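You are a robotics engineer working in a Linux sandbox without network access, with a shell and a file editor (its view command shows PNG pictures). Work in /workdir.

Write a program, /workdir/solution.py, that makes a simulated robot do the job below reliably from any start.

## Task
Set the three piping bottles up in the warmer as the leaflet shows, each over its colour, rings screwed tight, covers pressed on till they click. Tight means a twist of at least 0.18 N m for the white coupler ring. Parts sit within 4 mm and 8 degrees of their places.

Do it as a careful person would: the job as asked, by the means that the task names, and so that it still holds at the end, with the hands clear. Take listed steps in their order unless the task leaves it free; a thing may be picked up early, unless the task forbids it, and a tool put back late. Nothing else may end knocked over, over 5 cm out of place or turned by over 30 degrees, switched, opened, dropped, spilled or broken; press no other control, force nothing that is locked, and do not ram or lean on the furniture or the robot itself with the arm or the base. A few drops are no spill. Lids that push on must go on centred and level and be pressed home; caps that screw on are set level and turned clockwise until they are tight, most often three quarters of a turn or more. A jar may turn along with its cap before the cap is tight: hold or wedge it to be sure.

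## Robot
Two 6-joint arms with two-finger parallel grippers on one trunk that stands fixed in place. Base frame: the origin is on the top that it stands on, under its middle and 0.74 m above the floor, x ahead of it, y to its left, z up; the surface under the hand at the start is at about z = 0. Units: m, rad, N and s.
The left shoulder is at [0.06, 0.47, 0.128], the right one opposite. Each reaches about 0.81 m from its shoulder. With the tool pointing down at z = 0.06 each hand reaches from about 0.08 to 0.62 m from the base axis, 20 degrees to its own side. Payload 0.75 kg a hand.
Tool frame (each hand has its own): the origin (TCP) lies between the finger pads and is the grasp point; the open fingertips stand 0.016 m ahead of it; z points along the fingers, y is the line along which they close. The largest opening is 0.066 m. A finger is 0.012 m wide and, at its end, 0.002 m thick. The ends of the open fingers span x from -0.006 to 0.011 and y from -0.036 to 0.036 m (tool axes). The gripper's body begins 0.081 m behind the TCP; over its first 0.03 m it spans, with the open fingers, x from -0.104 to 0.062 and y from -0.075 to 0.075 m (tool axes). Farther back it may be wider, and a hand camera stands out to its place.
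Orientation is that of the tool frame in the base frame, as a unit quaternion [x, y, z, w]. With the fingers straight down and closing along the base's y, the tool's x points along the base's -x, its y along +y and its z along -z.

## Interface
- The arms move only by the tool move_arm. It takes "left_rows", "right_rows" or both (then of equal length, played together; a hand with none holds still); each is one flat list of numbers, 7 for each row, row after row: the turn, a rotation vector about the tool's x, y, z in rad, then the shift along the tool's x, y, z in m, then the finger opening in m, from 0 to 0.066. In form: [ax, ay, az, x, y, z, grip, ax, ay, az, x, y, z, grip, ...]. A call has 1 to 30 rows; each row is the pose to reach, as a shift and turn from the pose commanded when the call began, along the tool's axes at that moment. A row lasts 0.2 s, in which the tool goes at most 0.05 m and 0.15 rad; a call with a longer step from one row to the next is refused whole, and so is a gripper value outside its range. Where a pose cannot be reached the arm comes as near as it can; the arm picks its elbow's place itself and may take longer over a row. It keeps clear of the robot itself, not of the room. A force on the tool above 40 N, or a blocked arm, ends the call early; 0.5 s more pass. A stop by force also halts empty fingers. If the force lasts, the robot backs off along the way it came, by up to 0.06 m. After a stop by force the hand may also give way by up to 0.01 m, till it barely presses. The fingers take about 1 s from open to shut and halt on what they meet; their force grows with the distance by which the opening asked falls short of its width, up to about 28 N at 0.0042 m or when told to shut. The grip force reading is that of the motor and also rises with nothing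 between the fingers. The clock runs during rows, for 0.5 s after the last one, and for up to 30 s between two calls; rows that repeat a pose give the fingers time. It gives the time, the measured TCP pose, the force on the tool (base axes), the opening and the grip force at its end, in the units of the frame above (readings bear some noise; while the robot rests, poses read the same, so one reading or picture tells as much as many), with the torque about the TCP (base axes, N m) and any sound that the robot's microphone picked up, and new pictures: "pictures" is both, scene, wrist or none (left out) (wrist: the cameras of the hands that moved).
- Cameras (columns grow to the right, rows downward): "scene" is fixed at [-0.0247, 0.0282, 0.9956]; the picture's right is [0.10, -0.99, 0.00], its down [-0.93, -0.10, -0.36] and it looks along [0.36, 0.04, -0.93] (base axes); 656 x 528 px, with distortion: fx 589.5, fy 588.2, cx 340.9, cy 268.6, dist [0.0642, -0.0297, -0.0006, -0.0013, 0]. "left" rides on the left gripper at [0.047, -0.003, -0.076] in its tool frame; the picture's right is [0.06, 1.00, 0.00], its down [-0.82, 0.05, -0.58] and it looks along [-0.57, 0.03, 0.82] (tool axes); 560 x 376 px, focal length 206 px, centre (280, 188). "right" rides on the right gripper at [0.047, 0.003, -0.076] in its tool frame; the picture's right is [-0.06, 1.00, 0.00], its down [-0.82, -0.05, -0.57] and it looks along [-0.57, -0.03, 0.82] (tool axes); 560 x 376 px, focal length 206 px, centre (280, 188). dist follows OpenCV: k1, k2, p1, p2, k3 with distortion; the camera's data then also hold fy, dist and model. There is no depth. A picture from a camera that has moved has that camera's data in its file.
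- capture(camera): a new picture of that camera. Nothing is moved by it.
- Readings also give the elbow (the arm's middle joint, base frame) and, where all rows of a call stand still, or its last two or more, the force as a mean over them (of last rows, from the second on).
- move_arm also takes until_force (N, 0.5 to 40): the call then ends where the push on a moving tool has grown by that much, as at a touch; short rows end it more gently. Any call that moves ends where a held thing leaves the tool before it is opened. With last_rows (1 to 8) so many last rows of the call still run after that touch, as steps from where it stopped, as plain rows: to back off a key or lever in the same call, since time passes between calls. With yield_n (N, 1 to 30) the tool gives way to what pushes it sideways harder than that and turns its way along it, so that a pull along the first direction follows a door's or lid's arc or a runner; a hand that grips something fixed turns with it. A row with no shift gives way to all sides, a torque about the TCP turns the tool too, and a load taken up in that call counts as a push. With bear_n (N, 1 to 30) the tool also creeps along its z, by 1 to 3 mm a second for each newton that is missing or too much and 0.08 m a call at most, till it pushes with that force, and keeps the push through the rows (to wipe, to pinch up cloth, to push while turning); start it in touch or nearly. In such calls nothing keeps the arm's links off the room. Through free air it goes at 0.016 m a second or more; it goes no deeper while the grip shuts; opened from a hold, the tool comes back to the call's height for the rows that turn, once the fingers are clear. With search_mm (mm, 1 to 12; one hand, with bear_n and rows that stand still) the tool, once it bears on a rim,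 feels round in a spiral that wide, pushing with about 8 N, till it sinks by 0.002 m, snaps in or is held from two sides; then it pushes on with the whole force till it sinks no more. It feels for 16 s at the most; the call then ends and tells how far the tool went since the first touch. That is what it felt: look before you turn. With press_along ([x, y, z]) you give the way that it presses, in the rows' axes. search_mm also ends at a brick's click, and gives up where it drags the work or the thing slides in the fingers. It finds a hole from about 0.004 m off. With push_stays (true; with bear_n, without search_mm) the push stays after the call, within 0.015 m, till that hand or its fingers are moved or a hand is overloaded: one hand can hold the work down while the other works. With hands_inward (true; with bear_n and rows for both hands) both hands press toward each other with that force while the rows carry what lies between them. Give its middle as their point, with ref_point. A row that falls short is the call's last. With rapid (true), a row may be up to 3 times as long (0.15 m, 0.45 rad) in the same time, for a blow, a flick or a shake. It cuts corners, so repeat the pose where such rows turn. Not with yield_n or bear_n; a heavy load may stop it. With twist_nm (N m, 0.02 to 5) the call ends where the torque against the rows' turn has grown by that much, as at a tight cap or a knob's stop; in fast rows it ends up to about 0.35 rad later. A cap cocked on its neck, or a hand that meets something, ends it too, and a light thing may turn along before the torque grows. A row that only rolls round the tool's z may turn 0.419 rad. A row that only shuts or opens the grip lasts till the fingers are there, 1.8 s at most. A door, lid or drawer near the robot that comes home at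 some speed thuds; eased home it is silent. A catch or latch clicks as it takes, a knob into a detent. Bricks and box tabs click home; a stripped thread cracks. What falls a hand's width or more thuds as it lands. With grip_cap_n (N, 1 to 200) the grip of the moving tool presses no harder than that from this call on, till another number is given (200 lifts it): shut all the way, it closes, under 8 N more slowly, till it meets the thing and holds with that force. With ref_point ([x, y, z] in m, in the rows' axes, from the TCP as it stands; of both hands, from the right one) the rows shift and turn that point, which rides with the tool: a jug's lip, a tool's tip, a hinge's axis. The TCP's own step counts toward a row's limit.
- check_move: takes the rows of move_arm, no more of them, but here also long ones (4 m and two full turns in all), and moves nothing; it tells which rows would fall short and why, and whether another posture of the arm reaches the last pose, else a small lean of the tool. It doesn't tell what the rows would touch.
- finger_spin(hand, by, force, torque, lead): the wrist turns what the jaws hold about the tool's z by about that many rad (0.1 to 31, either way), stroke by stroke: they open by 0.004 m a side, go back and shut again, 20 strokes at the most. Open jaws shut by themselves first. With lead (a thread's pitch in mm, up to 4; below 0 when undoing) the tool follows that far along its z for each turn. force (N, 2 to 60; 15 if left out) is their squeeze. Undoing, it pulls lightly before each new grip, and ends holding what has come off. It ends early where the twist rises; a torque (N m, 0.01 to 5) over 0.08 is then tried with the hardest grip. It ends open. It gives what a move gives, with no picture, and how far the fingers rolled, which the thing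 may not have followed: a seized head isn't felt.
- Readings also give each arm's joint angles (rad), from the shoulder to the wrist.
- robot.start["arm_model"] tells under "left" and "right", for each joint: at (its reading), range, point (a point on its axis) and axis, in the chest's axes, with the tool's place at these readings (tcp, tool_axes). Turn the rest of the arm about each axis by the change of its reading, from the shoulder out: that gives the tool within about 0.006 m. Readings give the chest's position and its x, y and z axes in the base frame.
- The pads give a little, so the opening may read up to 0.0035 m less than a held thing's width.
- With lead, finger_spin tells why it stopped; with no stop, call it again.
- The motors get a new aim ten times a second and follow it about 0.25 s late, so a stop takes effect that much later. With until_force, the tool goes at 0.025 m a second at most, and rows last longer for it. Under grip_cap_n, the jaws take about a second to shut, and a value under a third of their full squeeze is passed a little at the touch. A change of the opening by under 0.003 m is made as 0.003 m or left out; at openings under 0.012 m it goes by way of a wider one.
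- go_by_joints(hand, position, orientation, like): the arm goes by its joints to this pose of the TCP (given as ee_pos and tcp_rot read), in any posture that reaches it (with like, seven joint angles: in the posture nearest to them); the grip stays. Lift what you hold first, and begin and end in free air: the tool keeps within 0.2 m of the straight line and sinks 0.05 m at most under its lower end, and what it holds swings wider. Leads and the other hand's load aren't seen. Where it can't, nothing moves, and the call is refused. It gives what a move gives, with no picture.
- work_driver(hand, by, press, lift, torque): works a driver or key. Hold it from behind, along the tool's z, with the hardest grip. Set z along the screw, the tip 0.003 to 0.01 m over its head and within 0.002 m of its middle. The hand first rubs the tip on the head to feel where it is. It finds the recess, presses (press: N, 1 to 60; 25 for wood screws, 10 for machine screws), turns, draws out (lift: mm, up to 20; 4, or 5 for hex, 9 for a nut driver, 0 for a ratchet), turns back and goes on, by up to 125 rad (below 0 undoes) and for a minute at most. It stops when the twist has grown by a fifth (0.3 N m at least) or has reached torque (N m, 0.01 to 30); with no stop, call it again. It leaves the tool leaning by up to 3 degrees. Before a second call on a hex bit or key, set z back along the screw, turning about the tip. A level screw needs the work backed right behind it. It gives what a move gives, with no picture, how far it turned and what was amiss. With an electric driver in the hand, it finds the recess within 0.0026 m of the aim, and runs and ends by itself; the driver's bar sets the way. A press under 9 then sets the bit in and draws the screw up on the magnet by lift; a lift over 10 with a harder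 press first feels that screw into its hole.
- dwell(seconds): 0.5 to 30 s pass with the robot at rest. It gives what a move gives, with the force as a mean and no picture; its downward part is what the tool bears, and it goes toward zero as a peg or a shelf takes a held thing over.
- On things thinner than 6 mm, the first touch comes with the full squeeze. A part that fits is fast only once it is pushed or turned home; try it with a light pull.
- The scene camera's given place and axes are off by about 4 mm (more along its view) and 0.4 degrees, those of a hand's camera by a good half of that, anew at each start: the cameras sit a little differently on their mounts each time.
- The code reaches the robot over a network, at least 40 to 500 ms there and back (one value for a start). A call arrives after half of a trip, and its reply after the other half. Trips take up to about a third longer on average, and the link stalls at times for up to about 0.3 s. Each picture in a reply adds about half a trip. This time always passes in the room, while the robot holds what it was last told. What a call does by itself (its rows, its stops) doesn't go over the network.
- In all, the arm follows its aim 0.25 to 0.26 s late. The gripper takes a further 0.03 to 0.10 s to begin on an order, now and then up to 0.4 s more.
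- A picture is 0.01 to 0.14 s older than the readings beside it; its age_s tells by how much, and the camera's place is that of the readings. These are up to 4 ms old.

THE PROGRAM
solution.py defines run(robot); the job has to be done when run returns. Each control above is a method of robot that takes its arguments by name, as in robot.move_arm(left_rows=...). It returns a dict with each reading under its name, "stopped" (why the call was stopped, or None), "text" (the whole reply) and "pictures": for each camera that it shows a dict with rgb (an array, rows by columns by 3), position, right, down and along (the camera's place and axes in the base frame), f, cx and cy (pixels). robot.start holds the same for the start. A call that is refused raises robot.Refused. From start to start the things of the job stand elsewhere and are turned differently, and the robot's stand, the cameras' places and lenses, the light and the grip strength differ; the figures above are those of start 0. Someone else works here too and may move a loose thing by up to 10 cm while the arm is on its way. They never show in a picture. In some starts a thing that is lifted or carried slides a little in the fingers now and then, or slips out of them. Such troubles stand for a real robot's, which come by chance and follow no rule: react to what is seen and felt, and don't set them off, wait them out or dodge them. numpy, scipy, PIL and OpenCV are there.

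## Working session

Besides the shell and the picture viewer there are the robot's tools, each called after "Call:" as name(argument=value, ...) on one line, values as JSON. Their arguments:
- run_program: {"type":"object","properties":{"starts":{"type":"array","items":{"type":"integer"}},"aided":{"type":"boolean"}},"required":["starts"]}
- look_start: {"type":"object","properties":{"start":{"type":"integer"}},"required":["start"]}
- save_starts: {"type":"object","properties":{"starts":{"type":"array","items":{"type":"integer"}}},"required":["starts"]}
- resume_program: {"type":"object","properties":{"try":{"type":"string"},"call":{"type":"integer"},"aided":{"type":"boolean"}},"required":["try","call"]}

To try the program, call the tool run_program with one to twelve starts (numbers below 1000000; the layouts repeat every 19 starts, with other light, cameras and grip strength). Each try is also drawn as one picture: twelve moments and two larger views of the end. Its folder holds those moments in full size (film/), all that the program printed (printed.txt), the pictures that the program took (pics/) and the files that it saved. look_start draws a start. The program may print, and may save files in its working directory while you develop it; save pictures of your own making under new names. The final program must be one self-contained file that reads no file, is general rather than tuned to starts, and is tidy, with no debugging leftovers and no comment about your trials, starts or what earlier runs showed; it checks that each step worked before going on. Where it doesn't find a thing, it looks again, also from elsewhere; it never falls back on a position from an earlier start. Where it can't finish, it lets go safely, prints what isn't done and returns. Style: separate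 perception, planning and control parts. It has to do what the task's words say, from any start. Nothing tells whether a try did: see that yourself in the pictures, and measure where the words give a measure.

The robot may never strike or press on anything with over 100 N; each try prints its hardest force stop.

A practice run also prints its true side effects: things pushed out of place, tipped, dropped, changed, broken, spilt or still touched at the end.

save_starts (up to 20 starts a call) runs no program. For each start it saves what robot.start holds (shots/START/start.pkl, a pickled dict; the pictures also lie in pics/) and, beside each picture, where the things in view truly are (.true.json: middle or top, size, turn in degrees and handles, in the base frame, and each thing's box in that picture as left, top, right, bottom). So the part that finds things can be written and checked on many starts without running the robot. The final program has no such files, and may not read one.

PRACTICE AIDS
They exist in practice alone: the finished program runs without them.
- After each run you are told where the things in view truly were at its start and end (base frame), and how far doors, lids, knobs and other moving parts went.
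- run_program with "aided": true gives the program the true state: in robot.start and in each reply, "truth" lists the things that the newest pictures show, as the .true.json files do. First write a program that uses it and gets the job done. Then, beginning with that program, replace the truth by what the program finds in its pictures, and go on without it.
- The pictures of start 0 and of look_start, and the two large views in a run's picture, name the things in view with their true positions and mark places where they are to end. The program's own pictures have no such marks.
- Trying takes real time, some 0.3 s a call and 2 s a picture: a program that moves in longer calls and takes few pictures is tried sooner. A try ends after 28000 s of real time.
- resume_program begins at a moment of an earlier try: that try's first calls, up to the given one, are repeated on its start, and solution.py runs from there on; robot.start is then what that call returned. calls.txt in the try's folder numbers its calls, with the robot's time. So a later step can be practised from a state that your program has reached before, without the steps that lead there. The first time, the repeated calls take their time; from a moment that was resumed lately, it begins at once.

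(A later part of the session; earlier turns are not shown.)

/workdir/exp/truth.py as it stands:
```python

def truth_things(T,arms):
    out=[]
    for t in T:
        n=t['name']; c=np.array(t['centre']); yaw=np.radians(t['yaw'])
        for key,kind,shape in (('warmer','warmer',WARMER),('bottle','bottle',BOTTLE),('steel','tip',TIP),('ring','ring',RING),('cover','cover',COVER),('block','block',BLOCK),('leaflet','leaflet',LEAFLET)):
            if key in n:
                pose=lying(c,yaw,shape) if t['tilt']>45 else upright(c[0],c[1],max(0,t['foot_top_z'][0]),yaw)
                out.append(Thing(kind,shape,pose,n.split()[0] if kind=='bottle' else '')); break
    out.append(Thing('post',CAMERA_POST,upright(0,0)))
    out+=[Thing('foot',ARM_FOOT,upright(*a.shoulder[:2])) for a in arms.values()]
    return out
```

```bash
cd /workdir && cat src/80*.py src/90*.py exp/dev0.py mk.sh
```

```text
# ----------------------------------------------------------------------------
# Control: taking, setting down, screwing and pressing
# ----------------------------------------------------------------------------
# Heights over its seat at which a part is lined up on its way down, and how closely at the last.
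APPROACHES = {"bottle": ((0.038,), 0.0009), "tip": ((0.025, 0.010), 0.0006),
              "ring": ((0.045, 0.013), 0.0007), "cover": ((0.028,), 0.0012)}
TIGHT_TWIST, SCREW_GRIP, PRESS_LIMIT = 0.32, 22, 32.0


def levelled(pose, about):
    """A pose with its axis made plumb, or else with its axis and its y made level."""
    axis = pose.R[:, 2]
    if abs(axis[2]) > 0.7:
        return pose.turned(rotation_vector(turn_between(axis, Z * np.sign(axis[2]))), about)
    axis = unit(axis * (1, 1, 0))
    across = np.cross(Z, axis) * np.sign(np.cross(Z, axis) @ pose.R[:, 1] or 1)
    return pose.turned(rotation_vector(np.c_[np.cross(across, axis), across, axis] @ pose.R.T), about)


def nearest_spin(kind, goal, pose):
    """Among the poses that a part's symmetry makes alike to `goal`, the one nearest to `pose`."""
    if kind == "bottle" or abs(goal.R[2, 2]) < 0.7:
        return min(spun(kind, goal), key=lambda option: option.gap_to(pose)[1])
    return Pose(turn_between(pose.R[:, 2], goal.R[:, 2]) @ pose.R, goal.p)


class Skills:
    """What the hands can do, each step guided and checked by their cameras."""

    def __init__(self, robot):
        self.robot = robot
        self.calibration = Calibration(robot.start)
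        self.arms = self.calibration.arms
        self.hands = {side: Hand(robot, side, self.calibration) for side in SIDES}
        self.workplace = Workplace(self.arms)

    def drive(self, hand, q, look=None):
        load = hand.hold(hand.part.shape.hull) if hand.part else None
        gap = hand.gap if hand.part else max(hand.gap, hand.opening)
        route = plan_route(hand.arm, hand.q, q, gap, self.workplace.without(hand.part), load)
        if route is None:
            raise Setback(f"the {hand.side} arm has no free way")
        hand.travel(route, pace=0.8 if hand.part else 1.0, look=look)

    def park(self, hand):
        if np.abs(hand.q - parked(hand.arm)).max() > 0.1:
            self.drive(hand, parked(hand.arm))

    def go(self, hand, q, look=None):
        """Brings a hand to a posture, with the other arm out of its way."""
        self.park(next(other for other in self.hands.values() if other is not hand))
        self.drive(hand, q, look)

    def scene_picture(self, reply=None):
        reply = reply or self.robot.capture(camera="scene")
        trace_scene(reply)  #dev
        return self.calibration.place(Picture(reply["pictures"]["scene"]))

    def approach(self, hand, q, busy=None):
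        """Goes to a posture over some work, and takes note of what was moved meanwhile."""
        self.go(hand, q, look="both")
        self.workplace.watch([self.scene_picture(hand.reply), hand.picture()], busy)

    def take_bearings(self, hand, slot, radius=0.004, unsure=None):
        """Corrects the hand's pose, and the place of a stack, by what the hand's camera shows."""
        stack = self.workplace.stacks[slot]
        focus = stack[0].pose(Z * BOTTLE.height) if stack else self.workplace.seat("bottle", slot)(Z * 0.03)
        change = (self.workplace.bearings(hand.picture(), focus, radius, hand.load, unsure)
                  or self.workplace.bearings(hand.picture(), focus, 0.025, hand.load, unsure))
        if change is None:
            raise Setback("the warmer is not to be seen where it was")
        hand.bias = change @ hand.bias
        if stack and not unsure:
            self.workplace.centre_stack(hand.picture(), slot, hand.load)

    def recognise(self, hand, part):
        """Finds a part again from over it; which way round a cover lies is settled here."""
        picture, others = hand.picture(), self.workplace.without(part)
        fallen = (abs(part.pose.R[2, 2]) < 0.7) != (part.kind == "cover")
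        found = search([picture], part.kind, others, 2, part.colour, fallen)
        found = [thing for thing in found if length(thing.centre - part.centre) < 0.13]
        if not found:
            self.workplace.things.remove(part)
            self.workplace.find([self.scene_picture(hand.reply)], part.kind, part.colour)
            trace("   NOT RECOGNISED")  #dev
            return False
        thing = min(found, key=lambda thing: length(thing.centre - part.centre))
        trace_fit("recognised " + part.name, Fit(thing.pose, thing.debug[3], 0), part.pose, part.centre)  #dev
        part.pose = thing.pose
        if part.kind == "cover":
            twins = [thing.pose, thing.pose.turned(thing.pose.R[:, 0] * np.pi, thing.centre)]
            fits = [register(picture, COVER, pose, thing.centre, 0.001, (0.001, 0.001, 0.001, 0.01, 0.01, 0.1))
                    for pose in twins]
            trace("   ends", [round(f.score, 2) for f in fits])  #dev
            part.pose = max(fits, key=lambda fit: fit.score).pose
        return True

    def close_in(self, hand, part, grasp):
        """Brings the open fingers around a part, measuring its place on the way."""
        track = Track(part.centre)
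        spin = 0.001 if part.kind != "bottle" and abs(part.pose.R[2, 2]) > 0.7 else 0.08
        heights = [0.024, 0.0, 0.0, 0.0]
        while True:
            picture = hand.picture()
            fit = register(picture, part.shape, part.pose, part.centre, 0.003, [0.003] * 3 + [0.008, 0.008, spin],
                           occluders(picture, part, self.workplace.things))
            trace_fit(part.name, fit, part.pose, part.centre)  #dev
            seen = Thing(part.kind, part.shape, fit.pose, part.colour)
            if fit.score < 0.3 or likeness(picture, seen) < 0.25:
                raise Setback(f"the {part.name} was lost from sight")
            track.add(picture.pose.p, seen.centre)
            part.pose = levelled(fit.pose, seen.centre).shifted(track.middle - seen.centre)
            miss = (part.pose @ grasp).p - hand.pose.p
            trace("   miss", miss * 1e3)  #dev
            if len(heights) < 3 and length(miss) < 0.0015 + 0.001 * (2 - len(heights)):
                return
            if not heights:
                raise Setback(f"the fingers did not get around the {part.name}")
            hand.glide((part.pose @ grasp).shifted(Z * heights.pop(0)), look="wrist")

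    def take(self, plan):
        """Takes a part and lifts it; False if it lies otherwise than the plan took it to."""
        hand, part, grip = self.hands[plan.side], plan.part, GRIPS[plan.part.kind]
        hand.opening = grip.opening
        self.approach(hand, plan.take.above, part)
        if not self.recognise(hand, part):
            return False
        part.pose = nearest_spin(part.kind, levelled(part.pose, part.centre), plan.take.tool @ plan.hold)
        tool = part.pose @ plan.hold.inverse
        (shift, turn), q = plan.take.tool.gap_to(tool), hand.arm.solve(tool)
        if shift > 0.02 or turn > 0.25 or q is None:
            return False
        if room(hand.arm, q, grip.opening, self.workplace.without(part)) < TIGHT - 0.004:
            return False
        self.close_in(hand, part, plan.hold.inverse)
        hold = hand.pose.inverse @ part.pose
        hand.grip(0.0)
        if abs(hand.gap - grip.width) > 0.007:
            raise Setback(f"the fingers did not take the {part.name}")
        hand.part, hand.hold = part, hold.shifted(-Y * hold(Z * grip.height)[1])
        hand.rise(STAND_OFF, look="wrist")
        self.check_hold(hand, part.shape)
        trace("   hold vs plan", (hand.hold(Z * grip.height) - grip.pad) * 1e3, np.degrees(rotation_vector(hand.hold.R @ plan.hold.R.T)))  #dev
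        return True

    def check_hold(self, hand, shape=None):
        """Measures how the part sits between the fingers, where it may have slid."""
        part, grip = hand.part, GRIPS[hand.part.kind]
        if hand.gap < grip.width - 0.007:
            raise Setback(f"the {part.name} has slipped out")
        picture, plain = hand.picture(), Assembly([(part.shape, UNMOVED)], UNMOVED)
        near, far = (measure_held(picture, shape or plain, hand.pose, hand.hold, grip.pad, slide, swing)
                     for slide, swing in ((0.002, 0.04) if shape else (0.0006, 0.015), (0.004, 0.12)))
        trace_fit("held near", near, hand.pose @ hand.hold, hand.pose(grip.pad))  #dev
        if far.score > near.score + 0.04: trace_fit("held far", far, hand.pose @ hand.hold, hand.pose(grip.pad))  #dev
        fit = far if far.score > near.score + 0.08 else near
        if fit.score > 0.35:
            hand.hold = hand.pose.inverse @ fit.pose

    def carry(self, hand, goal, beneath=()):
        """Brings the held part over a goal."""
        part, things = hand.part, self.workplace.without(hand.part, *beneath)
        stance = stance_for(hand.arm, part.kind, goal, hand.hold, GRIPS[part.kind].opening, things)
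        if stance is None:
            raise Setback(f"the {part.name} cannot be set down as it is held")
        self.approach(hand, stance.above, part)

    def line_up(self, hand, slot, height, tolerance):
        """Brings the held part to a height over its seat, and centres it there."""
        kind = hand.part.kind
        for attempt in range(7):
            held = hand.pose @ hand.hold
            goal = nearest_spin(kind, self.workplace.seat(kind, slot), held).shifted(Z * height)
            miss = goal.p - held.p
            trace("   line up", height, miss * 1e3, np.degrees(rotation_vector(goal.R @ held.R.T)))  #dev
            if length(miss[:2]) < tolerance * (1 + attempt / 6) and abs(miss[2]) < 0.003 and goal.gap_to(held)[1] < 0.02:
                return
            hand.glide(goal @ hand.hold.inverse, look="wrist")
            self.take_bearings(hand, slot)
            self.check_hold(hand)

    def insert(self, hand, slot):
        """Lowers the held part onto its seat; where it meets a rim it is lifted and lined up anew."""
        kind, (heights, tolerance) = hand.part.kind, APPROACHES[hand.part.kind]
        self.take_bearings(hand, slot, 0.012)
        self.check_hold(hand)
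        for height in heights[:-1]:
            self.line_up(hand, slot, height, 0.003)
        for _ in range(4):
            self.line_up(hand, slot, heights[-1], tolerance)
            held = hand.pose @ hand.hold
            goal = nearest_spin(kind, self.workplace.seat(kind, slot), held)
            hand.glide((goal @ hand.hold.inverse).shifted(-Z * 0.0015), step=0.005 if kind == "bottle" else 0.003,
                       look="wrist", touching=True)
            self.take_bearings(hand, slot)
            self.check_hold(hand)
            short = (hand.pose @ hand.hold).p[2] - SEATS[kind]
            trace("   short of the seat by", round(short * 1e3, 1))  #dev
            if short < 0.003:
                return
            hand.rise(heights[-1] - short + 0.002, look="wrist")
            self.take_bearings(hand, slot)
            self.check_hold(hand)
        raise Setback(f"the {hand.part.name} does not go into its place")

    def release(self, hand):
        opening, hand.part = GRIPS[hand.part.kind].opening - 0.004, None
        hand.grip(opening)
        hand.rise(STAND_OFF, look="wrist")

    def inspect(self, hand, slot):
        """Whether the uppermost part of a stack sits as it should."""
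        part = self.workplace.stacks[slot][-1]
        self.take_bearings(hand, slot, unsure=part)
        good = self.workplace.in_place(hand.picture(), part)
        if not good: trace("   NOT IN PLACE")  #dev
        return good

    def put_in(self, hand, slot):
        part, stack = hand.part, self.workplace.stacks[slot]
        self.carry(hand, self.workplace.seat(part.kind, slot), stack)
        self.insert(hand, slot)
        part.pose = nearest_spin(part.kind, self.workplace.seat(part.kind, slot), hand.pose @ hand.hold)
        part.fast = part.kind in ("bottle", "tip")
        stack.append(part)
        self.release(hand)
        self.inspect(hand, slot)

    def put_on_table(self, hand, goal):
        part = hand.part
        self.carry(hand, goal)
        self.check_hold(hand, part.shape)
        goal = nearest_spin(part.kind, goal, hand.pose @ hand.hold)
        hand.glide((goal @ hand.hold.inverse).shifted(Z * 0.01))
        hand.glide((goal @ hand.hold.inverse).shifted(-Z * 0.002), step=0.003, touching=True)
        part.pose = goal
        self.release(hand)

    def turn_about(self, hand, start, axis, angles, lead=True, **options):
        """Takes the hand from a pose clockwise about an upright axis, sinking with the thread."""
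        poses = [start.turned(-Z * angle, axis).shifted(-Z * THREAD_PITCH * lead * angle / (2 * np.pi))
                 for angle in angles]
        hand.follow(hand.through(poses), **options)

    def holds_tight(self, hand, ring):
        """Turns on in small steps and tells whether the twist builds up."""
        start = hand.pose
        for angle in np.arange(0.04, 0.4, 0.04):
            self.turn_about(hand, start, ring.pose.p, [angle, angle], touching=True)
            hand.check()
            if hand.torque[2] > TIGHT_TWIST:
                return True
        return False

    def screw(self, slot):
        """Turns a ring, stroke by stroke, till it is tight."""
        ring = self.workplace.stacks[slot][-1]
        stroke = plan_stroke(self.arms, ring, self.workplace.without(*self.workplace.stacks[slot]))
        if stroke is None:
            raise Setback("no hand can turn the ring")
        hand, opening = self.hands[stroke.side], GRIPS["ring"].opening
        hand.opening = opening
        above = next(q for q in (hand.arm.solve((ring.pose @ stroke.grasp).shifted(Z * height))
                                 for height in (STAND_OFF, 0.04)) if q is not None)
        self.approach(hand, above)
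        self.take_bearings(hand, slot, 0.012)
        hand.glide((ring.pose @ stroke.grasp).shifted(Z * 0.02), look="wrist")
        for _ in range(int(20 / stroke.span) + 2):
            for _ in range(3):
                self.take_bearings(hand, slot)
                miss = (ring.pose @ stroke.grasp).p - hand.pose.p
                trace("   miss", miss * 1e3)  #dev
                if length(miss) < 0.0025:
                    break
                hand.glide(ring.pose @ stroke.grasp, look="wrist")
            hand.grip(0.0, SCREW_GRIP)
            if abs(hand.gap - GRIPS["ring"].width) > 0.004:
                raise Setback("the fingers did not take the ring")
            start = hand.pose
            self.turn_about(hand, start.shifted(-Z * 0.001), ring.pose.p,
                            np.linspace(0, stroke.span, int(stroke.span / 0.1) + 1)[1:], touching=True, twist_nm=0.25)
            resisted = hand.reply["stopped"] or hand.torque[2] > 0.25
            ring.fast = bool(resisted) and self.holds_tight(hand, ring)
            turned = -rotation_vector(hand.pose.R @ start.R.T)[2] % (2 * np.pi)
            turned = turned if turned < 4 else 0.0
            height = RING_HOME if ring.fast else max(RING_HOME, ring.pose.p[2] - THREAD_PITCH * turned / (2 * np.pi))
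            ring.pose = ring.pose.shifted(Z * (height - ring.pose.p[2]))
            hand.grip(opening)
            if ring.fast:
                break
            self.turn_about(hand, ring.pose @ stroke.grasp, ring.pose.p,
                            [*np.linspace(turned, 0, int(turned / 0.2) + 2)[1:], 0], lead=False, look="wrist", rapid=True)
            hand.check()
        hand.rise(STAND_OFF, look="wrist")
        self.inspect(hand, slot)

    def press(self, slot):
        """Presses a cover with the shut fingertips till it clicks."""
        cover = self.workplace.stacks[slot][-1]
        plan = plan_press(self.arms, cover, self.workplace.without(*self.workplace.stacks[slot]))
        if plan is None:
            raise Setback("no hand can press the cover")
        hand, stance = self.hands[plan[0]], plan[1]
        offset = stance.tool.p - cover.pose.p
        hand.opening = 0.0
        self.approach(hand, stance.above)
        for height, radius in ((0.02, 0.012), (0.006, 0.004), (0.006, 0.004)):
            self.take_bearings(hand, slot, radius)
            hand.glide(Pose(stance.tool.R, cover.pose.p + offset + Z * height), look="wrist")
        hand.sounds.clear()
        idle = hand.force[2]
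        for depth in np.arange(0.002, 0.03, 0.002):
            hand.follow(hand.through([Pose(stance.tool.R, cover.pose.p + offset - Z * depth)] * 2), touching=True)
            if hand.sounds or hand.reply["stopped"] or hand.force[2] - idle > PRESS_LIMIT:
                break
        cover.fast = any("snap" in sound or "click" in sound for sound in hand.sounds)
        hand.rise(STAND_OFF, look="wrist")
        self.inspect(hand, slot)


# ----------------------------------------------------------------------------
# The job
# ----------------------------------------------------------------------------
class Job(Skills):
    """Surveys the table and then works through the leaflet's steps in their order."""

    def look_around(self):
        """Pictures of the whole table, from the scene camera and from both hands."""
        pictures = []
        for hand in self.hands.values():
            hand.opening = OPEN
            for q in survey_postures(hand.arm):
                self.go(hand, q, look="wrist")
                pictures.append(hand.picture())
        self.park(hand)
        return [self.scene_picture()] + pictures

    def calibrate_cameras(self):
        for hand in self.hands.values():
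            self.calibration.see_fingers(hand.picture())
            hand.grip(0.04, look="wrist")
            self.calibration.see_fingers(hand.picture())
        self.calibration.solve()

    def calibrate_arms(self, pictures):
        """Looks at the warmer from many sides; the pictures are added to those given."""
        calibration, workplace = self.calibration, self.workplace
        for hand in self.hands.values():
            for q in tour(hand.q, calibration_views(calibration, hand.side, workplace.things, 6)):
                self.go(hand, q, look="wrist")
                pictures.append(hand.picture())
                calibration.see_warmer(pictures[-1], workplace.of("bottle"), 25)
                calibration.solve()
        calibration.align_scene(pictures[0], workplace.of("bottle"))

    def survey(self):
        calibration, workplace = self.calibration, self.workplace
        self.calibrate_cameras()
        pictures = self.look_around()
        for kind in ("leaflet", "warmer"):
            if not workplace.find(pictures, kind, tolerance=0.05):
                raise Setback(f"the {kind} was not found")
        calibration.warmer = workplace.warmer.pose
        for picture in pictures[1:]:
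            calibration.see_warmer(picture, [], 35)
        calibration.solve()
        pictures = [calibration.place(picture) for picture in pictures]
        for colour in COLOURS:
            workplace.find(pictures, "bottle", colour, tolerance=0.04)
        self.calibrate_arms(pictures)
        pictures = [calibration.place(picture) for picture in pictures]
        workplace.warmer.pose, workplace.overview = calibration.warmer, pictures[0]
        workplace.things = workplace.without(*workplace.of("leaflet", "bottle"))
        workplace.find(pictures, "leaflet", tolerance=0.05)
        workplace.find_parts(pictures)
        workplace.find(pictures, "block")
        workplace.warmer.pose, workplace.colours = read_labels(pictures, workplace.warmer, workplace.things)

    def survey_again(self):
        """Looks anew for all loose parts, which may have been moved or have fallen."""
        workplace = self.workplace
        pictures = self.look_around()
        workplace.things, workplace.overview = workplace.without(*workplace.loose()), pictures[0]
        workplace.find_parts(pictures, fallen=True)

    def bring(self, kind, slots):
        if len(self.workplace.loose(kind)) < len(slots):
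            self.survey_again()
        if len(self.workplace.loose(kind)) < len(slots):
            raise Setback(f"a {kind} was not found")
        plan = plan_transfer(self.arms, self.workplace, kind, slots)
        if plan is None:
            raise Setback(f"no way was found to bring a {kind} to its place")
        trace("PLAN", plan.part.name, plan.part.centre * 1e3, plan.side, "slot", plan.slot, "cost %.1f" % plan.cost, "lean %.0f" % np.degrees(np.arcsin(-plan.take.tool.R[2, 0])))  #dev
        if self.take(plan):
            hand = self.hands[plan.side]
            if plan.slot is None:
                self.put_on_table(hand, plan.goal)
            else:
                self.put_in(hand, plan.slot)

    def advance(self):
        """Does the next thing that is open; False if there is none."""
        stacks = self.workplace.stacks
        for slot, stack in enumerate(stacks):
            if stack and not stack[-1].fast:
                (self.screw if stack[-1].kind == "ring" else self.press)(slot)
                return True
        level = min(len(stack) for stack in stacks)
        if level < len(STEPS):
            self.bring(STEPS[level], [slot for slot, stack in enumerate(stacks) if len(stack) == level])
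        return level < len(STEPS)

    def recover(self):
        """Gets the hands clear and empty after a setback."""
        for hand in self.hands.values():
            if hand.part:
                hand.grip(0.0)
                if hand.gap < GRIPS[hand.part.kind].width - 0.007:
                    self.workplace.things.remove(hand.part)
                    hand.part = None
            if not hand.part and hand.gap < 0.05:
                hand.grip(min(OPEN, hand.gap + 0.016))
            if hand.pose.p[2] < 0.2:
                hand.rise(STAND_OFF)
            if hand.part:
                spot = free_places(hand.part, self.workplace.things, 1)[0]
                self.put_on_table(hand, resting_poses(hand.part.kind, spot, 0.0, False)[0])


def run(robot):
    job = Job(robot)
    begin(job)  #dev
    job.survey()
    troubled, setbacks = False, 0
    for _ in range(50):
        try:
            if troubled:
                job.recover()
            troubled = False
            if not job.advance():
                break
        except Setback as setback:
            print(str(setback)[:150])
            trace("SETBACK", setback)  #dev
            troubled, setbacks = True, setbacks + 1
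            if setbacks > 3:
                break
    for hand in job.hands.values():
        job.park(hand)
    print("Not done:", len(list(job.workplace.undone())))


import pickle, time, os, sys
np.set_printoptions(precision=1,suppress=True,linewidth=220)
OUT=open('log.txt','w'); PK=open('log.pkl','wb'); COUNT=[0]; TRUTH={}; JOB=[]
def trace(*a): print(*a,file=OUT,flush=True)
def pack(pics): return {k:{**v,'rgb':cv2.imencode('.png',np.asarray(v['rgb']),[16,1])[1]} for k,v in pics.items()}
def record(**e): pickle.dump(e,PK); PK.flush()
def begin(job): JOB.append(job); record(start={**job.robot.start,'pictures':pack(job.robot.start['pictures'])})
def state():
    W=JOB[0].workplace
    return dict(things=[(t.kind,t.colour,t.pose.R,t.pose.p,t.fast) for t in W.things],stacks=[[W.things.index(p) for p in s] for s in W.stacks],colours=W.colours,
        hands={s:(h.command,h.opening,h.part and h.part in W.things and W.things.index(h.part),h.hold and (h.hold.R,h.hold.p),(h.bias.R,h.bias.p)) for s,h in JOB[0].hands.items()},scene=JOB[0].calibration.scene.p)
def trace_call(h,options):
    r=h.reply; s=h.side; c=h.calibration
    f=sys._getframe(1); names=[]
    while f and f.f_code.co_name!='run': names.append(f.f_code.co_name); f=f.f_back
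    tag='<'.join([n for n in names if n not in('send','follow','travel','drive')][:3])
    record(n=COUNT[0],side=s,tag=tag,rep={**r,'pictures':pack({k:v for k,v in r['pictures'].items() if k==s})},q=h.q,command=h.command.copy(),raw=h.reading,state=c.state.copy(),mount=(c.mount(s).R,c.mount(s).p),options=dict(options),previous=getattr(h,'previous',None),job=state())
    extra={k:v for k,v in r.items() if not k.startswith(('left','right','chest')) and k not in('stopped','text','clock','pictures','truth')}
    tr=''
    if r.get('truth') and r['pictures']:
        t=min(r['truth'],key=lambda t:length(np.array(t['centre'])-h.pose.p))
        if length(np.array(t['centre'])-h.pose.p)<.09: tr='| %s %s y%s t%s'%(t['name'].split()[-1],(np.array(t['centre'])*1e3).round().astype(int),t['yaw'],t['tilt'])
    trace(COUNT[0],tag,s[0],'t=%.0f'%r['clock'],h.pose.p*1e3,'F',r[s+'_contact_force'],'Tz',r[s+'_ft_torque'][2],'gap',h.gap,(r['stopped'] or '')[:130],extra or '',tr); COUNT[0]+=1
def trace_scene(r): record(scene=pack({'scene':r['pictures']['scene']}),truth=r.get('truth'))
def trace_found(kind,found,missing):
    if missing: trace('   found',kind,'%d/%d'%(len(found),missing),*[(t.colour,(t.centre*1e3).round().astype(int).tolist(),round(float(t.debug[0]),1)) for t in found])
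def trace_fit(what,fit,expected,point):
    record(fit=(what,fit.pose.R,fit.pose.p,fit.score,expected.R,expected.p))
    trace('   fit',what,'%.2f n=%d'%(fit.score,fit.count),((fit.pose@expected.inverse)(point)-point)*1e3,np.degrees(rotation_vector(fit.pose.R@expected.R.T)))
#!/bin/bash
cd /workdir; cat src/*.py exp/dev0.py "$@" > solution.py; python3 -m py_compile solution.py
```

```bash
cd /workdir && cat dev.py; cat mont.py
```

```text
import glob,pickle,json,sys,time
for f in sorted(glob.glob('/workdir/src/*.py')): exec(compile(open(f).read(),f,'exec'))
np.set_printoptions(precision=2,suppress=True,linewidth=160)
from mont import mont
def draw(pic,items,scale=2,gamma=.7,crop=None):
    im=(255*(pic.rgb/255)**gamma).astype(np.uint8)[...,::-1].copy()
    im[pic.hidden>0]=im[pic.hidden>0]*.6+[60,0,0]
    im=cv2.resize(im,None,fx=scale,fy=scale,interpolation=cv2.INTER_CUBIC)
    for k,it in enumerate(items):
        o=visible_outline(pic,it[0],it[1],it[2] if len(it)>2 else ())
        for u in o.pixels: cv2.circle(im,tuple((((u+.5)*scale-.5)*16).round().astype(int).tolist()),10 if scale<4 else 16,[(0,255,0),(0,0,255),(255,255,0),(255,0,255)][k%4],-1,cv2.LINE_AA,4)
    if crop is not None:
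        c,r=crop; x,y=int(c[0]*scale),int(c[1]*scale); r=int(r*scale); im=np.pad(im,((r,r),(r,r),(0,0))); x=min(max(x,0),im.shape[1]-2*r);y=min(max(y,0),im.shape[0]-2*r); im=im[y:y+2*r,x:x+2*r].copy()
    return im
def tcp(rep,s): return Pose(Rotation.from_quat(rep[s+'_tcp_rot']).as_matrix(),np.array(rep[s+'_ee_pos']))
def truthpose(t): return upright(t['centre'][0],t['centre'][1],0,np.radians(t['yaw']))
def unpack(p): return {k:{**v,'rgb':cv2.imdecode(v['rgb'],1)} for k,v in p.items()}
def records(run):
    f=open(f'runs/{run}/log.pkl','rb'); out=[]
    while True:
        try: out.append(pickle.load(f))
        except EOFError: return out
def load(run):
    S=int(run.split('start')[-1]); st=pickle.load(open(f'shots/{S%19}/start.pkl','rb')); L={}; e=None
    for r in records(run):
        if 'n' in r: e=L[r['n']]=r
        elif 'fit' in r and e is not None: e.setdefault('fits',[]).append(r['fit'])
        elif 'start' in r: st={**r['start'],'pictures':unpack(r['start']['pictures'])}; L['start']=st
        elif 'scene' in r: L.setdefault('scenes',[]).append(r)
        elif 'shot' in r and e is not None: e['rep']['pictures']=r['shot']
    return L,{s:Arm(st,s) for s in SIDES}
def pic_of(e,A,mask=True):
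    s=e['side']; T=A[s].pose(e['q']); P=Picture(unpack(e['rep']['pictures'])[s],s,e['raw'],e['rep'][s+'_finger_gap']); P.pose=T@Pose(*e['mount'])
    if mask:
        for h in Fingers(P.gap).hulls(): P.hidden|=P.silhouette(T(h),3)
    return P,T
RUNS=[f'016_start{S}' for S in (19,20,21,22,25,27,28,30,31,32,35,37)]
def survey(run,final=True):
    L,A=load(run); cal=Calibration(L['start']); E=[e for k,e in L.items() if isinstance(k,int)]
    cal.state=(E[-1] if final else E[3])['state'].copy(); pics=[pic_of(e,A)[0] for e in E[2:] if e['rep']['pictures']]
    for P in pics: cal.place(P)
    T={}
    for tr in [L['start']['truth'],L['scenes'][0]['truth']]+[e['rep'].get('truth',[]) for e in E]:
        for t in tr: T[t['name'],round(t['centre'][0]*20+.013),round(t['centre'][1]*20+.013)]=t
    U=[]
    for t in T.values():
        if not any(u['name']==t['name'] and length(np.subtract(u['centre'],t['centre']))<.01 for u in U): U.append(t)
    return cal,Picture(unpack(L['scenes'][0]['scene'])['scene']),pics,truth_things(U,A)
exec(open('/workdir/exp/truth.py').read())
def world(S):
    st=pickle.load(open(f'shots/{S}/start.pkl','rb')); A={s:Arm(st,s) for s in SIDES}
    return st,A,truth_things(json.load(open(f'shots/{S}/pics/000_scene.true.json'))['things'],A)
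def trace(*a): print(*a)
def trace_found(*a): pass
def trace_fit(what,fit,expected,point): print('   fit',what,'%.2f n=%d'%(fit.score,fit.count),((fit.pose@expected.inverse)(point)-point)*1e3,np.degrees(rotation_vector(fit.pose.R@expected.R.T)))
SH=dict(warmer=WARMER,bottle=BOTTLE,tip=TIP,ring=RING,cover=COVER,block=BLOCK,leaflet=LEAFLET,post=CAMERA_POST,foot=ARM_FOOT)
def place_of(e,A):
    W=Workplace(A); j=e['job']; W.things=[Thing(k,SH[k],Pose(R,p),c,f) for k,c,R,p,f in j['things']]; W.stacks=[[W.things[i] for i in s] for s in j['stacks']]; W.colours=j['colours']; return W
def show(run,calls,cols=3,scale=1.2,fits=True,out='viz/m.png'):
    L,A=load(run); ims=[]
    for n in calls:
        e=L[n]; P,T=pic_of(e,A); P.pose=Pose(*e['job']['hands'][e['side']][4])@P.pose
        im=draw(P,[],scale=scale); cv2.putText(im,str(n)+' '+e['tag'],(5,18),0,.6,(0,255,255),1); ims.append(im)
    mont(ims,out,cols)
import sys,cv2,numpy as np
def mont(files,out,cols=3,scale=1.0,crop=None):
    ims=[]
    for f in files:
        im=cv2.imread(f) if isinstance(f,str) else f
        if crop: im=im[crop[1]:crop[3],crop[0]:crop[2]]
        im=cv2.resize(im,None,fx=scale,fy=scale,interpolation=cv2.INTER_CUBIC)
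        if isinstance(f,str): cv2.putText(im,f.split('/')[-1][:-4],(5,18),0,.6,(0,255,255),1)
        ims.append(im)
    H=max(i.shape[0] for i in ims);W=max(i.shape[1] for i in ims)
    rows=(len(ims)+cols-1)//cols
    o=np.zeros((H*rows,W*cols,3),np.uint8)
    for k,i in enumerate(ims): o[k//cols*H:k//cols*H+i.shape[0],k%cols*W:k%cols*W+i.shape[1]]=i
    cv2.imwrite(out,o)
if __name__=='__main__':
    import argparse
    a=argparse.ArgumentParser();a.add_argument('f',nargs='+');a.add_argument('-o',default='viz/m.png');a.add_argument('-c',type=int,default=3);a.add_argument('-s',type=float,default=1);a.add_argument('--crop')
    a=a.parse_args();mont(a.f,a.o,a.c,a.s,[int(x) for x in a.crop.split(',')] if a.crop else None)
```

View /workdir/start0/pics/000_scene.png

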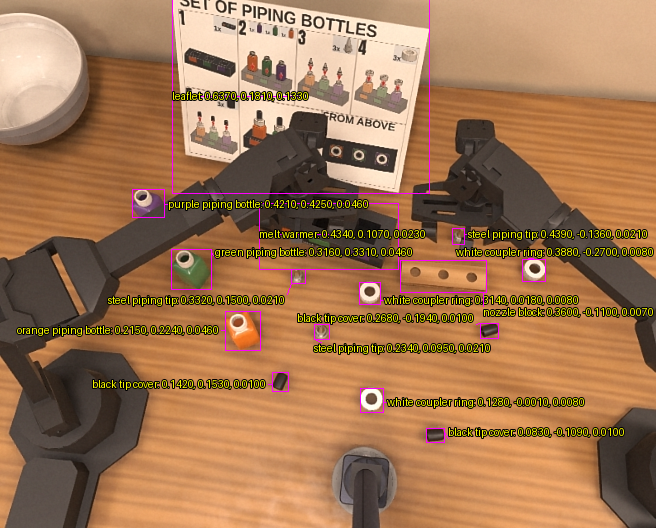

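```bash
cd /workdir && ls runs | tr '\n' ' '; echo; grep -n -E "PLAN|SETBACK|NOT |GONE" runs/018_start39/log.txt | cut -c1-160; echo; grep -n -E "snug|free" runs/018_start39/log.txt | cut -c1-120
```

```text
002_start1 003_start0 004_start0 005_start0 005_start3 005_start5 005_start9 006_start3 006_start5 007_start5 008_start4 008_start5 009_start4 010_start17 010_start4 011_start4 012_start4 013_start4 014_start4 015_start10 015_start13 015_start15 015_start4 015_start9 016_start19 016_start20 016_start21 016_start22 016_start25 016_start27 016_start28 016_start30 016_start31 016_start32 016_start35 016_start37 017_start42 017_start47 018_start38 018_start39 018_start42 018_start47 
38:PLAN purple bottle [138.8 164.1  45.6] left slot 2 cost 0.1 lean 0
71:PLAN orange bottle [290.  368.6  45.8] left slot 0 cost 0.1 lean 1
106:PLAN green bottle [529.6 322.2  46.8] left slot 1 cost 0.3 lean -0
142:PLAN tip [189.1  31.6  22.6] left slot 0 cost 0.0 lean 0
212:PLAN tip [333.1 -74.1  20.5] left slot 1 cost 0.3 lean 24
267:PLAN tip [ 483.6 -230.3   20.5] right slot 2 cost 0.3 lean 24
314:PLAN ring [246.7 -39.2   7.4] left slot 0 cost 0.0 lean -0
332:SETBACK the fingers did not get around the ring
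335:PLAN ring [248.6 -41.1   9.9] left slot 0 cost 0.0 lean -0
433:PLAN ring [ 416.7 -339.9    7.2] right slot 2 cost 0.3 lean 24
541:PLAN ring [ 287.9 -174.9    7.2] left slot 1 cost 0.8 lean 35
660:PLAN cover [151.2 -60.1   9.7] right slot 1 cost 1.4 lean -35
732:PLAN cover [ 280.4 -245.7    9.8] right slot 2 cost 1.6 lean 25
819:SETBACK the cover does not go into its place
830:PLAN cover [267.  -30.    9.8] right slot None cost 2.5 lean -0
833:   NOT RECOGNISED
834:PLAN cover [257.6 -50.4   9.8] left slot 0 cost 2.3 lean 25
839:PLAN cover [ 471.7 -152.5    9.8] right slot 2 cost 2.6 lean 25
911:SETBACK the cover does not go into its place
915:SETBACK the cover cannot be set down as it is held

69:   fit snug purple bottle 0.83 n=217 [ 1.1 -0.5 -0. ] [ 0.1  0.5 -0.1]
70:   fit free purple bottle 0.81 n=216 [ 1.  -0.5 -0.4] [ 0.2  0.8 -0.2]
104:   fit snug orange bottle 0.83 n=211 [ 0.7 -0.2 -0.2] [0.3 0.6 0.2]
105:   fit free orange bottle 0.82 n=212 [ 0.7 -0.2 -0.7] [0.5 0.8 0.3]
140:   fit snug green bottle 0.84 n=217 [ 0.1 -0.3 -0.5] [ 0.3 -0.4 -0.4]
141:   fit free green bottle 0.83 n=216 [ 0.  -0.3 -1.1] [ 0.6 -0.5 -1. ]
210:   fit snug tip 0.80 n=144 [-0.8  1.  -0.4] [-0.2  0.4  0. ]
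211:   fit free tip 0.79 n=144 [-0.8  1.  -0.4] [-0.3  0.5  0. ]
265:   fit snug tip 0.79 n=149 [-1.4  1.6 -0.2] [-0.1  0.4  0. ]
266:   fit free tip 0.78 n=155 [-1.8  2.   0.9] [-0.3  0.2 -0. ]
312:   fit snug tip 0.82 n=155 [ 0.1 -1.3 -0.1] [ 0.4 -0.2 -0. ]
313:   fit free tip 0.84 n=154 [-0.5 -2.3  2.1] [ 1.9 -0.7  0. ]
374:   fit snug ring 0.88 n=147 [ 0.5 -0.4 -0.8] [-0.2  0.1 -0. ]
375:   fit free ring 0.88 n=147 [ 0.6 -0.5 -1.3] [-0.4  0.2  0. ]
431:   fit snug ring 0.84 n=134 [ 0.1 -0.6  0.2] [-0.  -0.1 -0. ]
432:   fit free ring 0.85 n=133 [-0.  -0.6  0.4] [ 0.  -0.4 -0. ]
488:   fit snug ring 0.86 n=134 [-0.1  1.6 -1.1] [-1.5 -0.3 -0. ]
489:   fit free ring 0.85 n=132 [-0.   1.9 -1.7] [-2.  -0.7 -0. ]
539:   fit snug ring 0.87 n=133 [-0.8 -0.3  0.1] [-0.1 -0.1  0. ]
540:   fit free ring 0.87 n=132 [-0.8 -0.3  0.1] [-0.2 -0.4 -0. ]
603:   fit snug ring 0.78 n=143 [-0.4  0.3 -1.5] [ 0.  -0.1  0. ]
604:   fit free ring 0.78 n=144 [-0.2  0.1 -1.9] [-0.  -0.3  0. ]
658:   fit snug ring 0.86 n=132 [ 0.1 -0.5 -1. ] [-0.1 -0.4  0. ]
659:   fit free ring 0.85 n=131 [ 0.3 -0.5 -1.6] [-0.1 -0.7  0. ]
708:   fit snug cover 0.85 n=106 [ 1.3  1.1 -0.2] [ 0.5 -0.2 -0. ]
709:   fit free cover 0.85 n=107 [ 1.7  1.4 -0.5] [ 0.7 -0.4 -0. ]
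730:   fit snug cover 0.84 n=81 [-0.1 -0.  -0.1] [-0.5 -0.3  0. ]
731:   fit free cover 0.84 n=82 [-0.  -0.  -0.2] [-0.7 -0.4 -0. ]
```

```bash
cd /workdir && sed -n 314,334p runs/018_start39/log.txt | cut -c1-190; echo; sed -n 660,731p runs/018_start39/log.txt | cut -c1-190
```

```text
PLAN ring [246.7 -39.2   7.4] left slot 0 cost 0.0 lean -0
101 park<go<approach r t=294 [ 159.2 -733.1  265.3] F [2.2, -4.1, 1.8] Tz -0.02 gap 0.0356   
102 go<approach<take l t=300 [251.  -33.6  49.6] F [2.1, -4.7, 1.7] Tz 0.01 gap 0.0564   | ring [242 -43   8] y-56.0 t0
   fit recognised ring 0.60 n=0 [ 1.2 -2.6  1.8] [0.2 0.1 0. ]
   fit ring 0.92 n=157 [-0.   0.   0.1] [0.2 0.1 0. ]
   miss [ -2.7 -10.  -27.4]
103 glide<close_in<take l t=302 [250.3 -43.6  50.6] F [3.2, -8.2, -1.1] Tz -0.04 gap 0.0564   | ring [242 -43   8] y-56.0 t0
   fit ring 0.93 n=156 [ 0.1  0.3 -0.1] [0.2 0.3 0. ]
   miss [ -1.9   0.2 -28.4]
104 glide<close_in<take l t=304 [248.6 -43.8  21.4] F [-0.1, 1.1, 1.6] Tz 0.0 gap 0.0564   | ring [242 -43   8] y-56.0 t0
   fit ring 0.90 n=161 [-0.1 -0.7  0.9] [0.4 0.2 0. ]
   miss [-0.3  0.   1.6]
105 glide<close_in<take l t=305 [246.4 -42.5  20.8] F [1.8, -3.0, -2.4] Tz 0.0 gap 0.0564   | ring [242 -43   8] y-56.0 t0
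   fit ring 0.93 n=162 [1.  0.2 0.3] [0.5 0.2 0. ]
   miss [ 2.4 -1.1  2.4]
106 glide<close_in<take l t=307 [248.3 -46.6  25.3] F [1.5, -3.0, -2.2] Tz 0.02 gap 0.0564   | ring [242 -43   8] y-56.0 t0
   fit ring 0.92 n=160 [ 0.6  0.5 -1.3] [0.5 0.3 0. ]
   miss [ 0.9  3.5 -2.4]
SETBACK the fingers did not get around the ring
107 glide<rise<recover l t=309 [248.4 -46.7  82.3] F [-0.5, 0.0, -2.6] Tz 0.01 gap 0.0564   
108 grip<recover r t=310 [ 158.6 -732.4  264.7] F [1.6, -2.2, 1.1] Tz 0.01 gap 0.0516   

PLAN cover [151.2 -60.1   9.7] right slot 1 cost 1.4 lean -35
239 park<go<approach l t=666 [158.6 731.  266.8] F [1.0, 4.0, 2.0] Tz 0.03 gap 0.056   
240 go<approach<take r t=671 [157.7 -75.   59.2] F [0.2, 0.5, 2.6] Tz 0.13 gap 0.0398   | cover [147 -64  10] y-48.0 t90
   fit recognised cover 0.68 n=0 [ 1.8 -1.3 -1.7] [-0.  -0.  -1.2]
   ends [0.85, 0.75]
   fit cover 0.86 n=97 [-0.   0.  -0.1] [-0.1 -0.1  0. ]
   miss [  3.1   5.1 -43.1]
241 glide<close_in<take r t=674 [161.8 -69.7  40.3] F [0.2, 0.9, 2.7] Tz 0.12 gap 0.0398   | cover [147 -64  10] y-48.0 t90
   fit cover 0.81 n=103 [-0.2 -0.1  0.2] [-0.  -0.  -0.1]
   miss [ -1.   -0.3 -24. ]
242 glide<close_in<take r t=675 [161.4 -71.2  15.7] F [1.6, -0.1, 3.5] Tz 0.06 gap 0.0398   | cover [147 -64  10] y-48.0 t90
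   fit cover 0.82 n=108 [-0.7 -0.8  0.3] [0.1 0.1 0.1]
   miss [-1.1  0.8  0.7]
243 glide<close_in<take r t=676 [160.3 -69.3  16.2] F [-1.3, -3.7, 1.6] Tz -0.06 gap 0.0398   | cover [147 -64  10] y-48.0 t90
   fit cover 0.81 n=107 [ 0.6 -0.4  0.6] [ 0.   0.  -0.2]
   miss [ 0.3 -1.4  0.3]
244 grip<take<bring r t=678 [160.5 -68.6  16.1] F [-0.7, -1.7, -0.1] Tz 0.0 gap 0.0184   
245 glide<rise<take r t=680 [159.8 -68.6  71.5] F [0.7, 1.1, -3.2] Tz 0.04 gap 0.0184   | cover [147 -63  65] y50.0 t90
   fit held near 0.70 n=74 [ 0.3 -0.3  0.5] [-0.9 -0.8  0.1]
   hold vs plan [-1.  -0.  -1.6] [ 0.1 -1.7  0.2]
246 go<approach<carry r t=685 [339.9 140.2 192.4] F [0.5, 1.8, 2.2] Tz -0.08 gap 0.0184   | cover [340 141 181] y-138.0 t2
   fit assembly 0.68 n=376 [ 1.5  0.8 -0.3] [ 0.8 -0.9  0.5]
   fit stack 0.68 n=145 [-0.   0.1 -0.8] [-0.2  0.3 -0. ]
   fit held near 0.98 n=71 [-0.3 -0.2  0.1] [-0.8  0.6 -0. ]
   line up 0.028 [  2.6   1.4 -22.6] [ 1.2 -0.8  0. ]
247 glide<line_up<insert r t=687 [338.6 141.1 168.1] F [-0.1, 0.6, 3.0] Tz -0.1 gap 0.0184   | cover [340 143 158] y-138.0 t0
   fit assembly 0.61 n=383 [-3.7 -3.9  1. ] [ 0.1 -0.2  0.1]
   fit stack 0.64 n=219 [-0.4 -0.4  0.4] [-0.1  0.3 -0. ]
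   fit held near 0.97 n=62 [-0.2 -0.1  0. ] [-0.3  0.1  0. ]
   line up 0.028 [-1.7 -4.7  2.9] [ 0.5 -0.4  0. ]
248 glide<line_up<insert r t=689 [341.7 139.5 170.7] F [3.2, 8.8, -0.4] Tz -0.17 gap 0.0184   | cover [340 137 160] y-138.0 t0
   fit assembly 0.67 n=376 [0.  0.8 1.6] [ 0.4 -0.1  0. ]
   fit stack 0.68 n=212 [-0.2 -0.2  0.1] [ 0.   0.2 -0. ]
   fit held near 0.95 n=62 [-0.1  0.   0. ] [-0.2  0.1 -0. ]
   line up 0.028 [-1.4  1.1  0.7] [-0.1  0.  -0. ]
249 glide<line_up<insert r t=691 [339.5 139.7 170.2] F [-3.1, -8.0, -2.5] Tz 0.03 gap 0.0184   | cover [338 138 162] y-138.0 t0
   fit assembly 0.66 n=388 [-0.1  0.5 -0.4] [ 0.3 -0.2  0.2]
   fit stack 0.67 n=220 [-0.2 -0.2  0. ] [0.  0.2 0. ]
   fit held near 0.96 n=60 [-0.  -0.1  0. ] [-0.1 -0.   0. ]
   line up 0.028 [ 0.5  0.6 -0.7] [ 0.3  0.3 -0. ]
250 glide<insert<put_in r t=695 [341.3 140.7 141.7] F [0.8, 1.3, 3.4] Tz -0.12 gap 0.0184   | cover [339 140 133] y-138.0 t1
   fit assembly 0.59 n=221 [ 1.2  0.5 -1.2] [-0.1 -0.2  0. ]
   fit stack 0.64 n=108 [ 0.3  0.7 -0. ] [-0.  -0.1 -0. ]
   fit held near 0.99 n=63 [-0.1 -0.1 -0. ] [ 0. -0.  0.]
   short of the seat by 1.1
251 grip<release<put_in r t=697 [340.1 140.2 142.2] F [-0.5, -2.6, 0.6] Tz 0.07 gap 0.0364   
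252 glide<rise<release r t=698 [340.6 140.9 197. ] F [0.4, 1.1, -3.3] Tz 0.07 gap 0.0364   | cover [340 139 133] y-136.0 t0
   fit assembly 0.75 n=227 [-1.8 -1.6  2.6] [ 0.6 -0.1 -0.1]
   fit snug cover 0.85 n=106 [ 1.3  1.1 -0.2] [ 0.5 -0.2 -0. ]
   fit free cover 0.85 n=107 [ 1.7  1.4 -0.5] [ 0.7 -0.4 -0. ]
253 park<go<approach r t=705 [ 162.  -733.3  267.4] F [2.0, -4.0, 1.7] Tz -0.01 gap 0.0364   
254 go<approach<press l t=709 [350.7 146.5 206.8] F [-3.2, 5.6, -1.8] Tz 0.0 gap 0.0   | cover [340 139 133] y-136.0 t0
   fit assembly 0.72 n=804 [-1.4 -0.3  2.4] [ 0.4 -0.9 -0.2]
   fit stack 0.83 n=156 [ 0.5 -0.9  0. ] [-0.1 -0.   0. ]
255 glide<press<advance l t=711 [348.7 142.9 183.3] F [5.6, -5.8, 1.1] Tz -0.01 gap 0.0   | cover [340 139 133] y-136.0 t0
   fit assembly 0.75 n=847 [ 0.3  0.3 -0.1] [-0.1 -0.4  0. ]
   fit stack 0.80 n=155 [-0.  -0.4 -0.3] [-0.3  0.1  0. ]
256 glide<press<advance l t=713 [349.2 141.8 169.9] F [0.5, -0.1, 2.9] Tz -0.04 gap 0.0   | cover [340 139 133] y-136.0 t0
   fit assembly 0.74 n=870 [0.1 0.1 0.4] [-0.3 -0.4  0. ]
   fit stack 0.82 n=158 [-0.1 -0.2 -0.4] [-0.4  0.1  0. ]
257 glide<press<advance l t=715 [347.3 141.9 167.6] F [4.7, -4.9, 1.4] Tz 0.0 gap 0.0   | cover [340 139 133] y-136.0 t0
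258 press<advance l t=716 [347.5 141.1 161.7] F [0.5, -0.6, 2.2] Tz -0.04 gap 0.0   
259 press<advance l t=718 [348.1 140.9 161.1] F [-0.1, -1.7, 9.4] Tz 0.0 gap 0.0   
260 press<advance l t=719 [348.1 141.  160.5] F [0.6, -1.2, 10.1] Tz 0.02 gap 0.0   
261 press<advance l t=720 [348.5 140.5 160.5] F [0.8, -2.1, 13.8] Tz -0.03 gap 0.0   
262 press<advance l t=721 [348.5 140.5 160.5] F [0.3, -1.1, 14.6] Tz 0.01 gap 0.0   
263 press<advance l t=722 [348.2 139.5 161.2] F [0.1, -0.6, 17.1] Tz 0.01 gap 0.0   
264 press<advance l t=723 [347.7 140.1 159.8] F [-0.1, -1.2, 18.4] Tz 0.0 gap 0.0  {'heard': 'snap'} 
265 glide<rise<press l t=725 [347.9 141.2 214. ] F [-4.1, 5.0, -3.5] Tz 0.02 gap 0.0   | cover [340 139 132] y-136.0 t0
   fit assembly 0.79 n=787 [-0.4  0.4 -0.2] [-0.2 -0.5 -0.1]
   fit snug cover 0.84 n=81 [-0.1 -0.  -0.1] [-0.5 -0.3  0. ]
   fit free cover 0.84 n=82 [-0.  -0.  -0.2] [-0.7 -0.4 -0. ]
```

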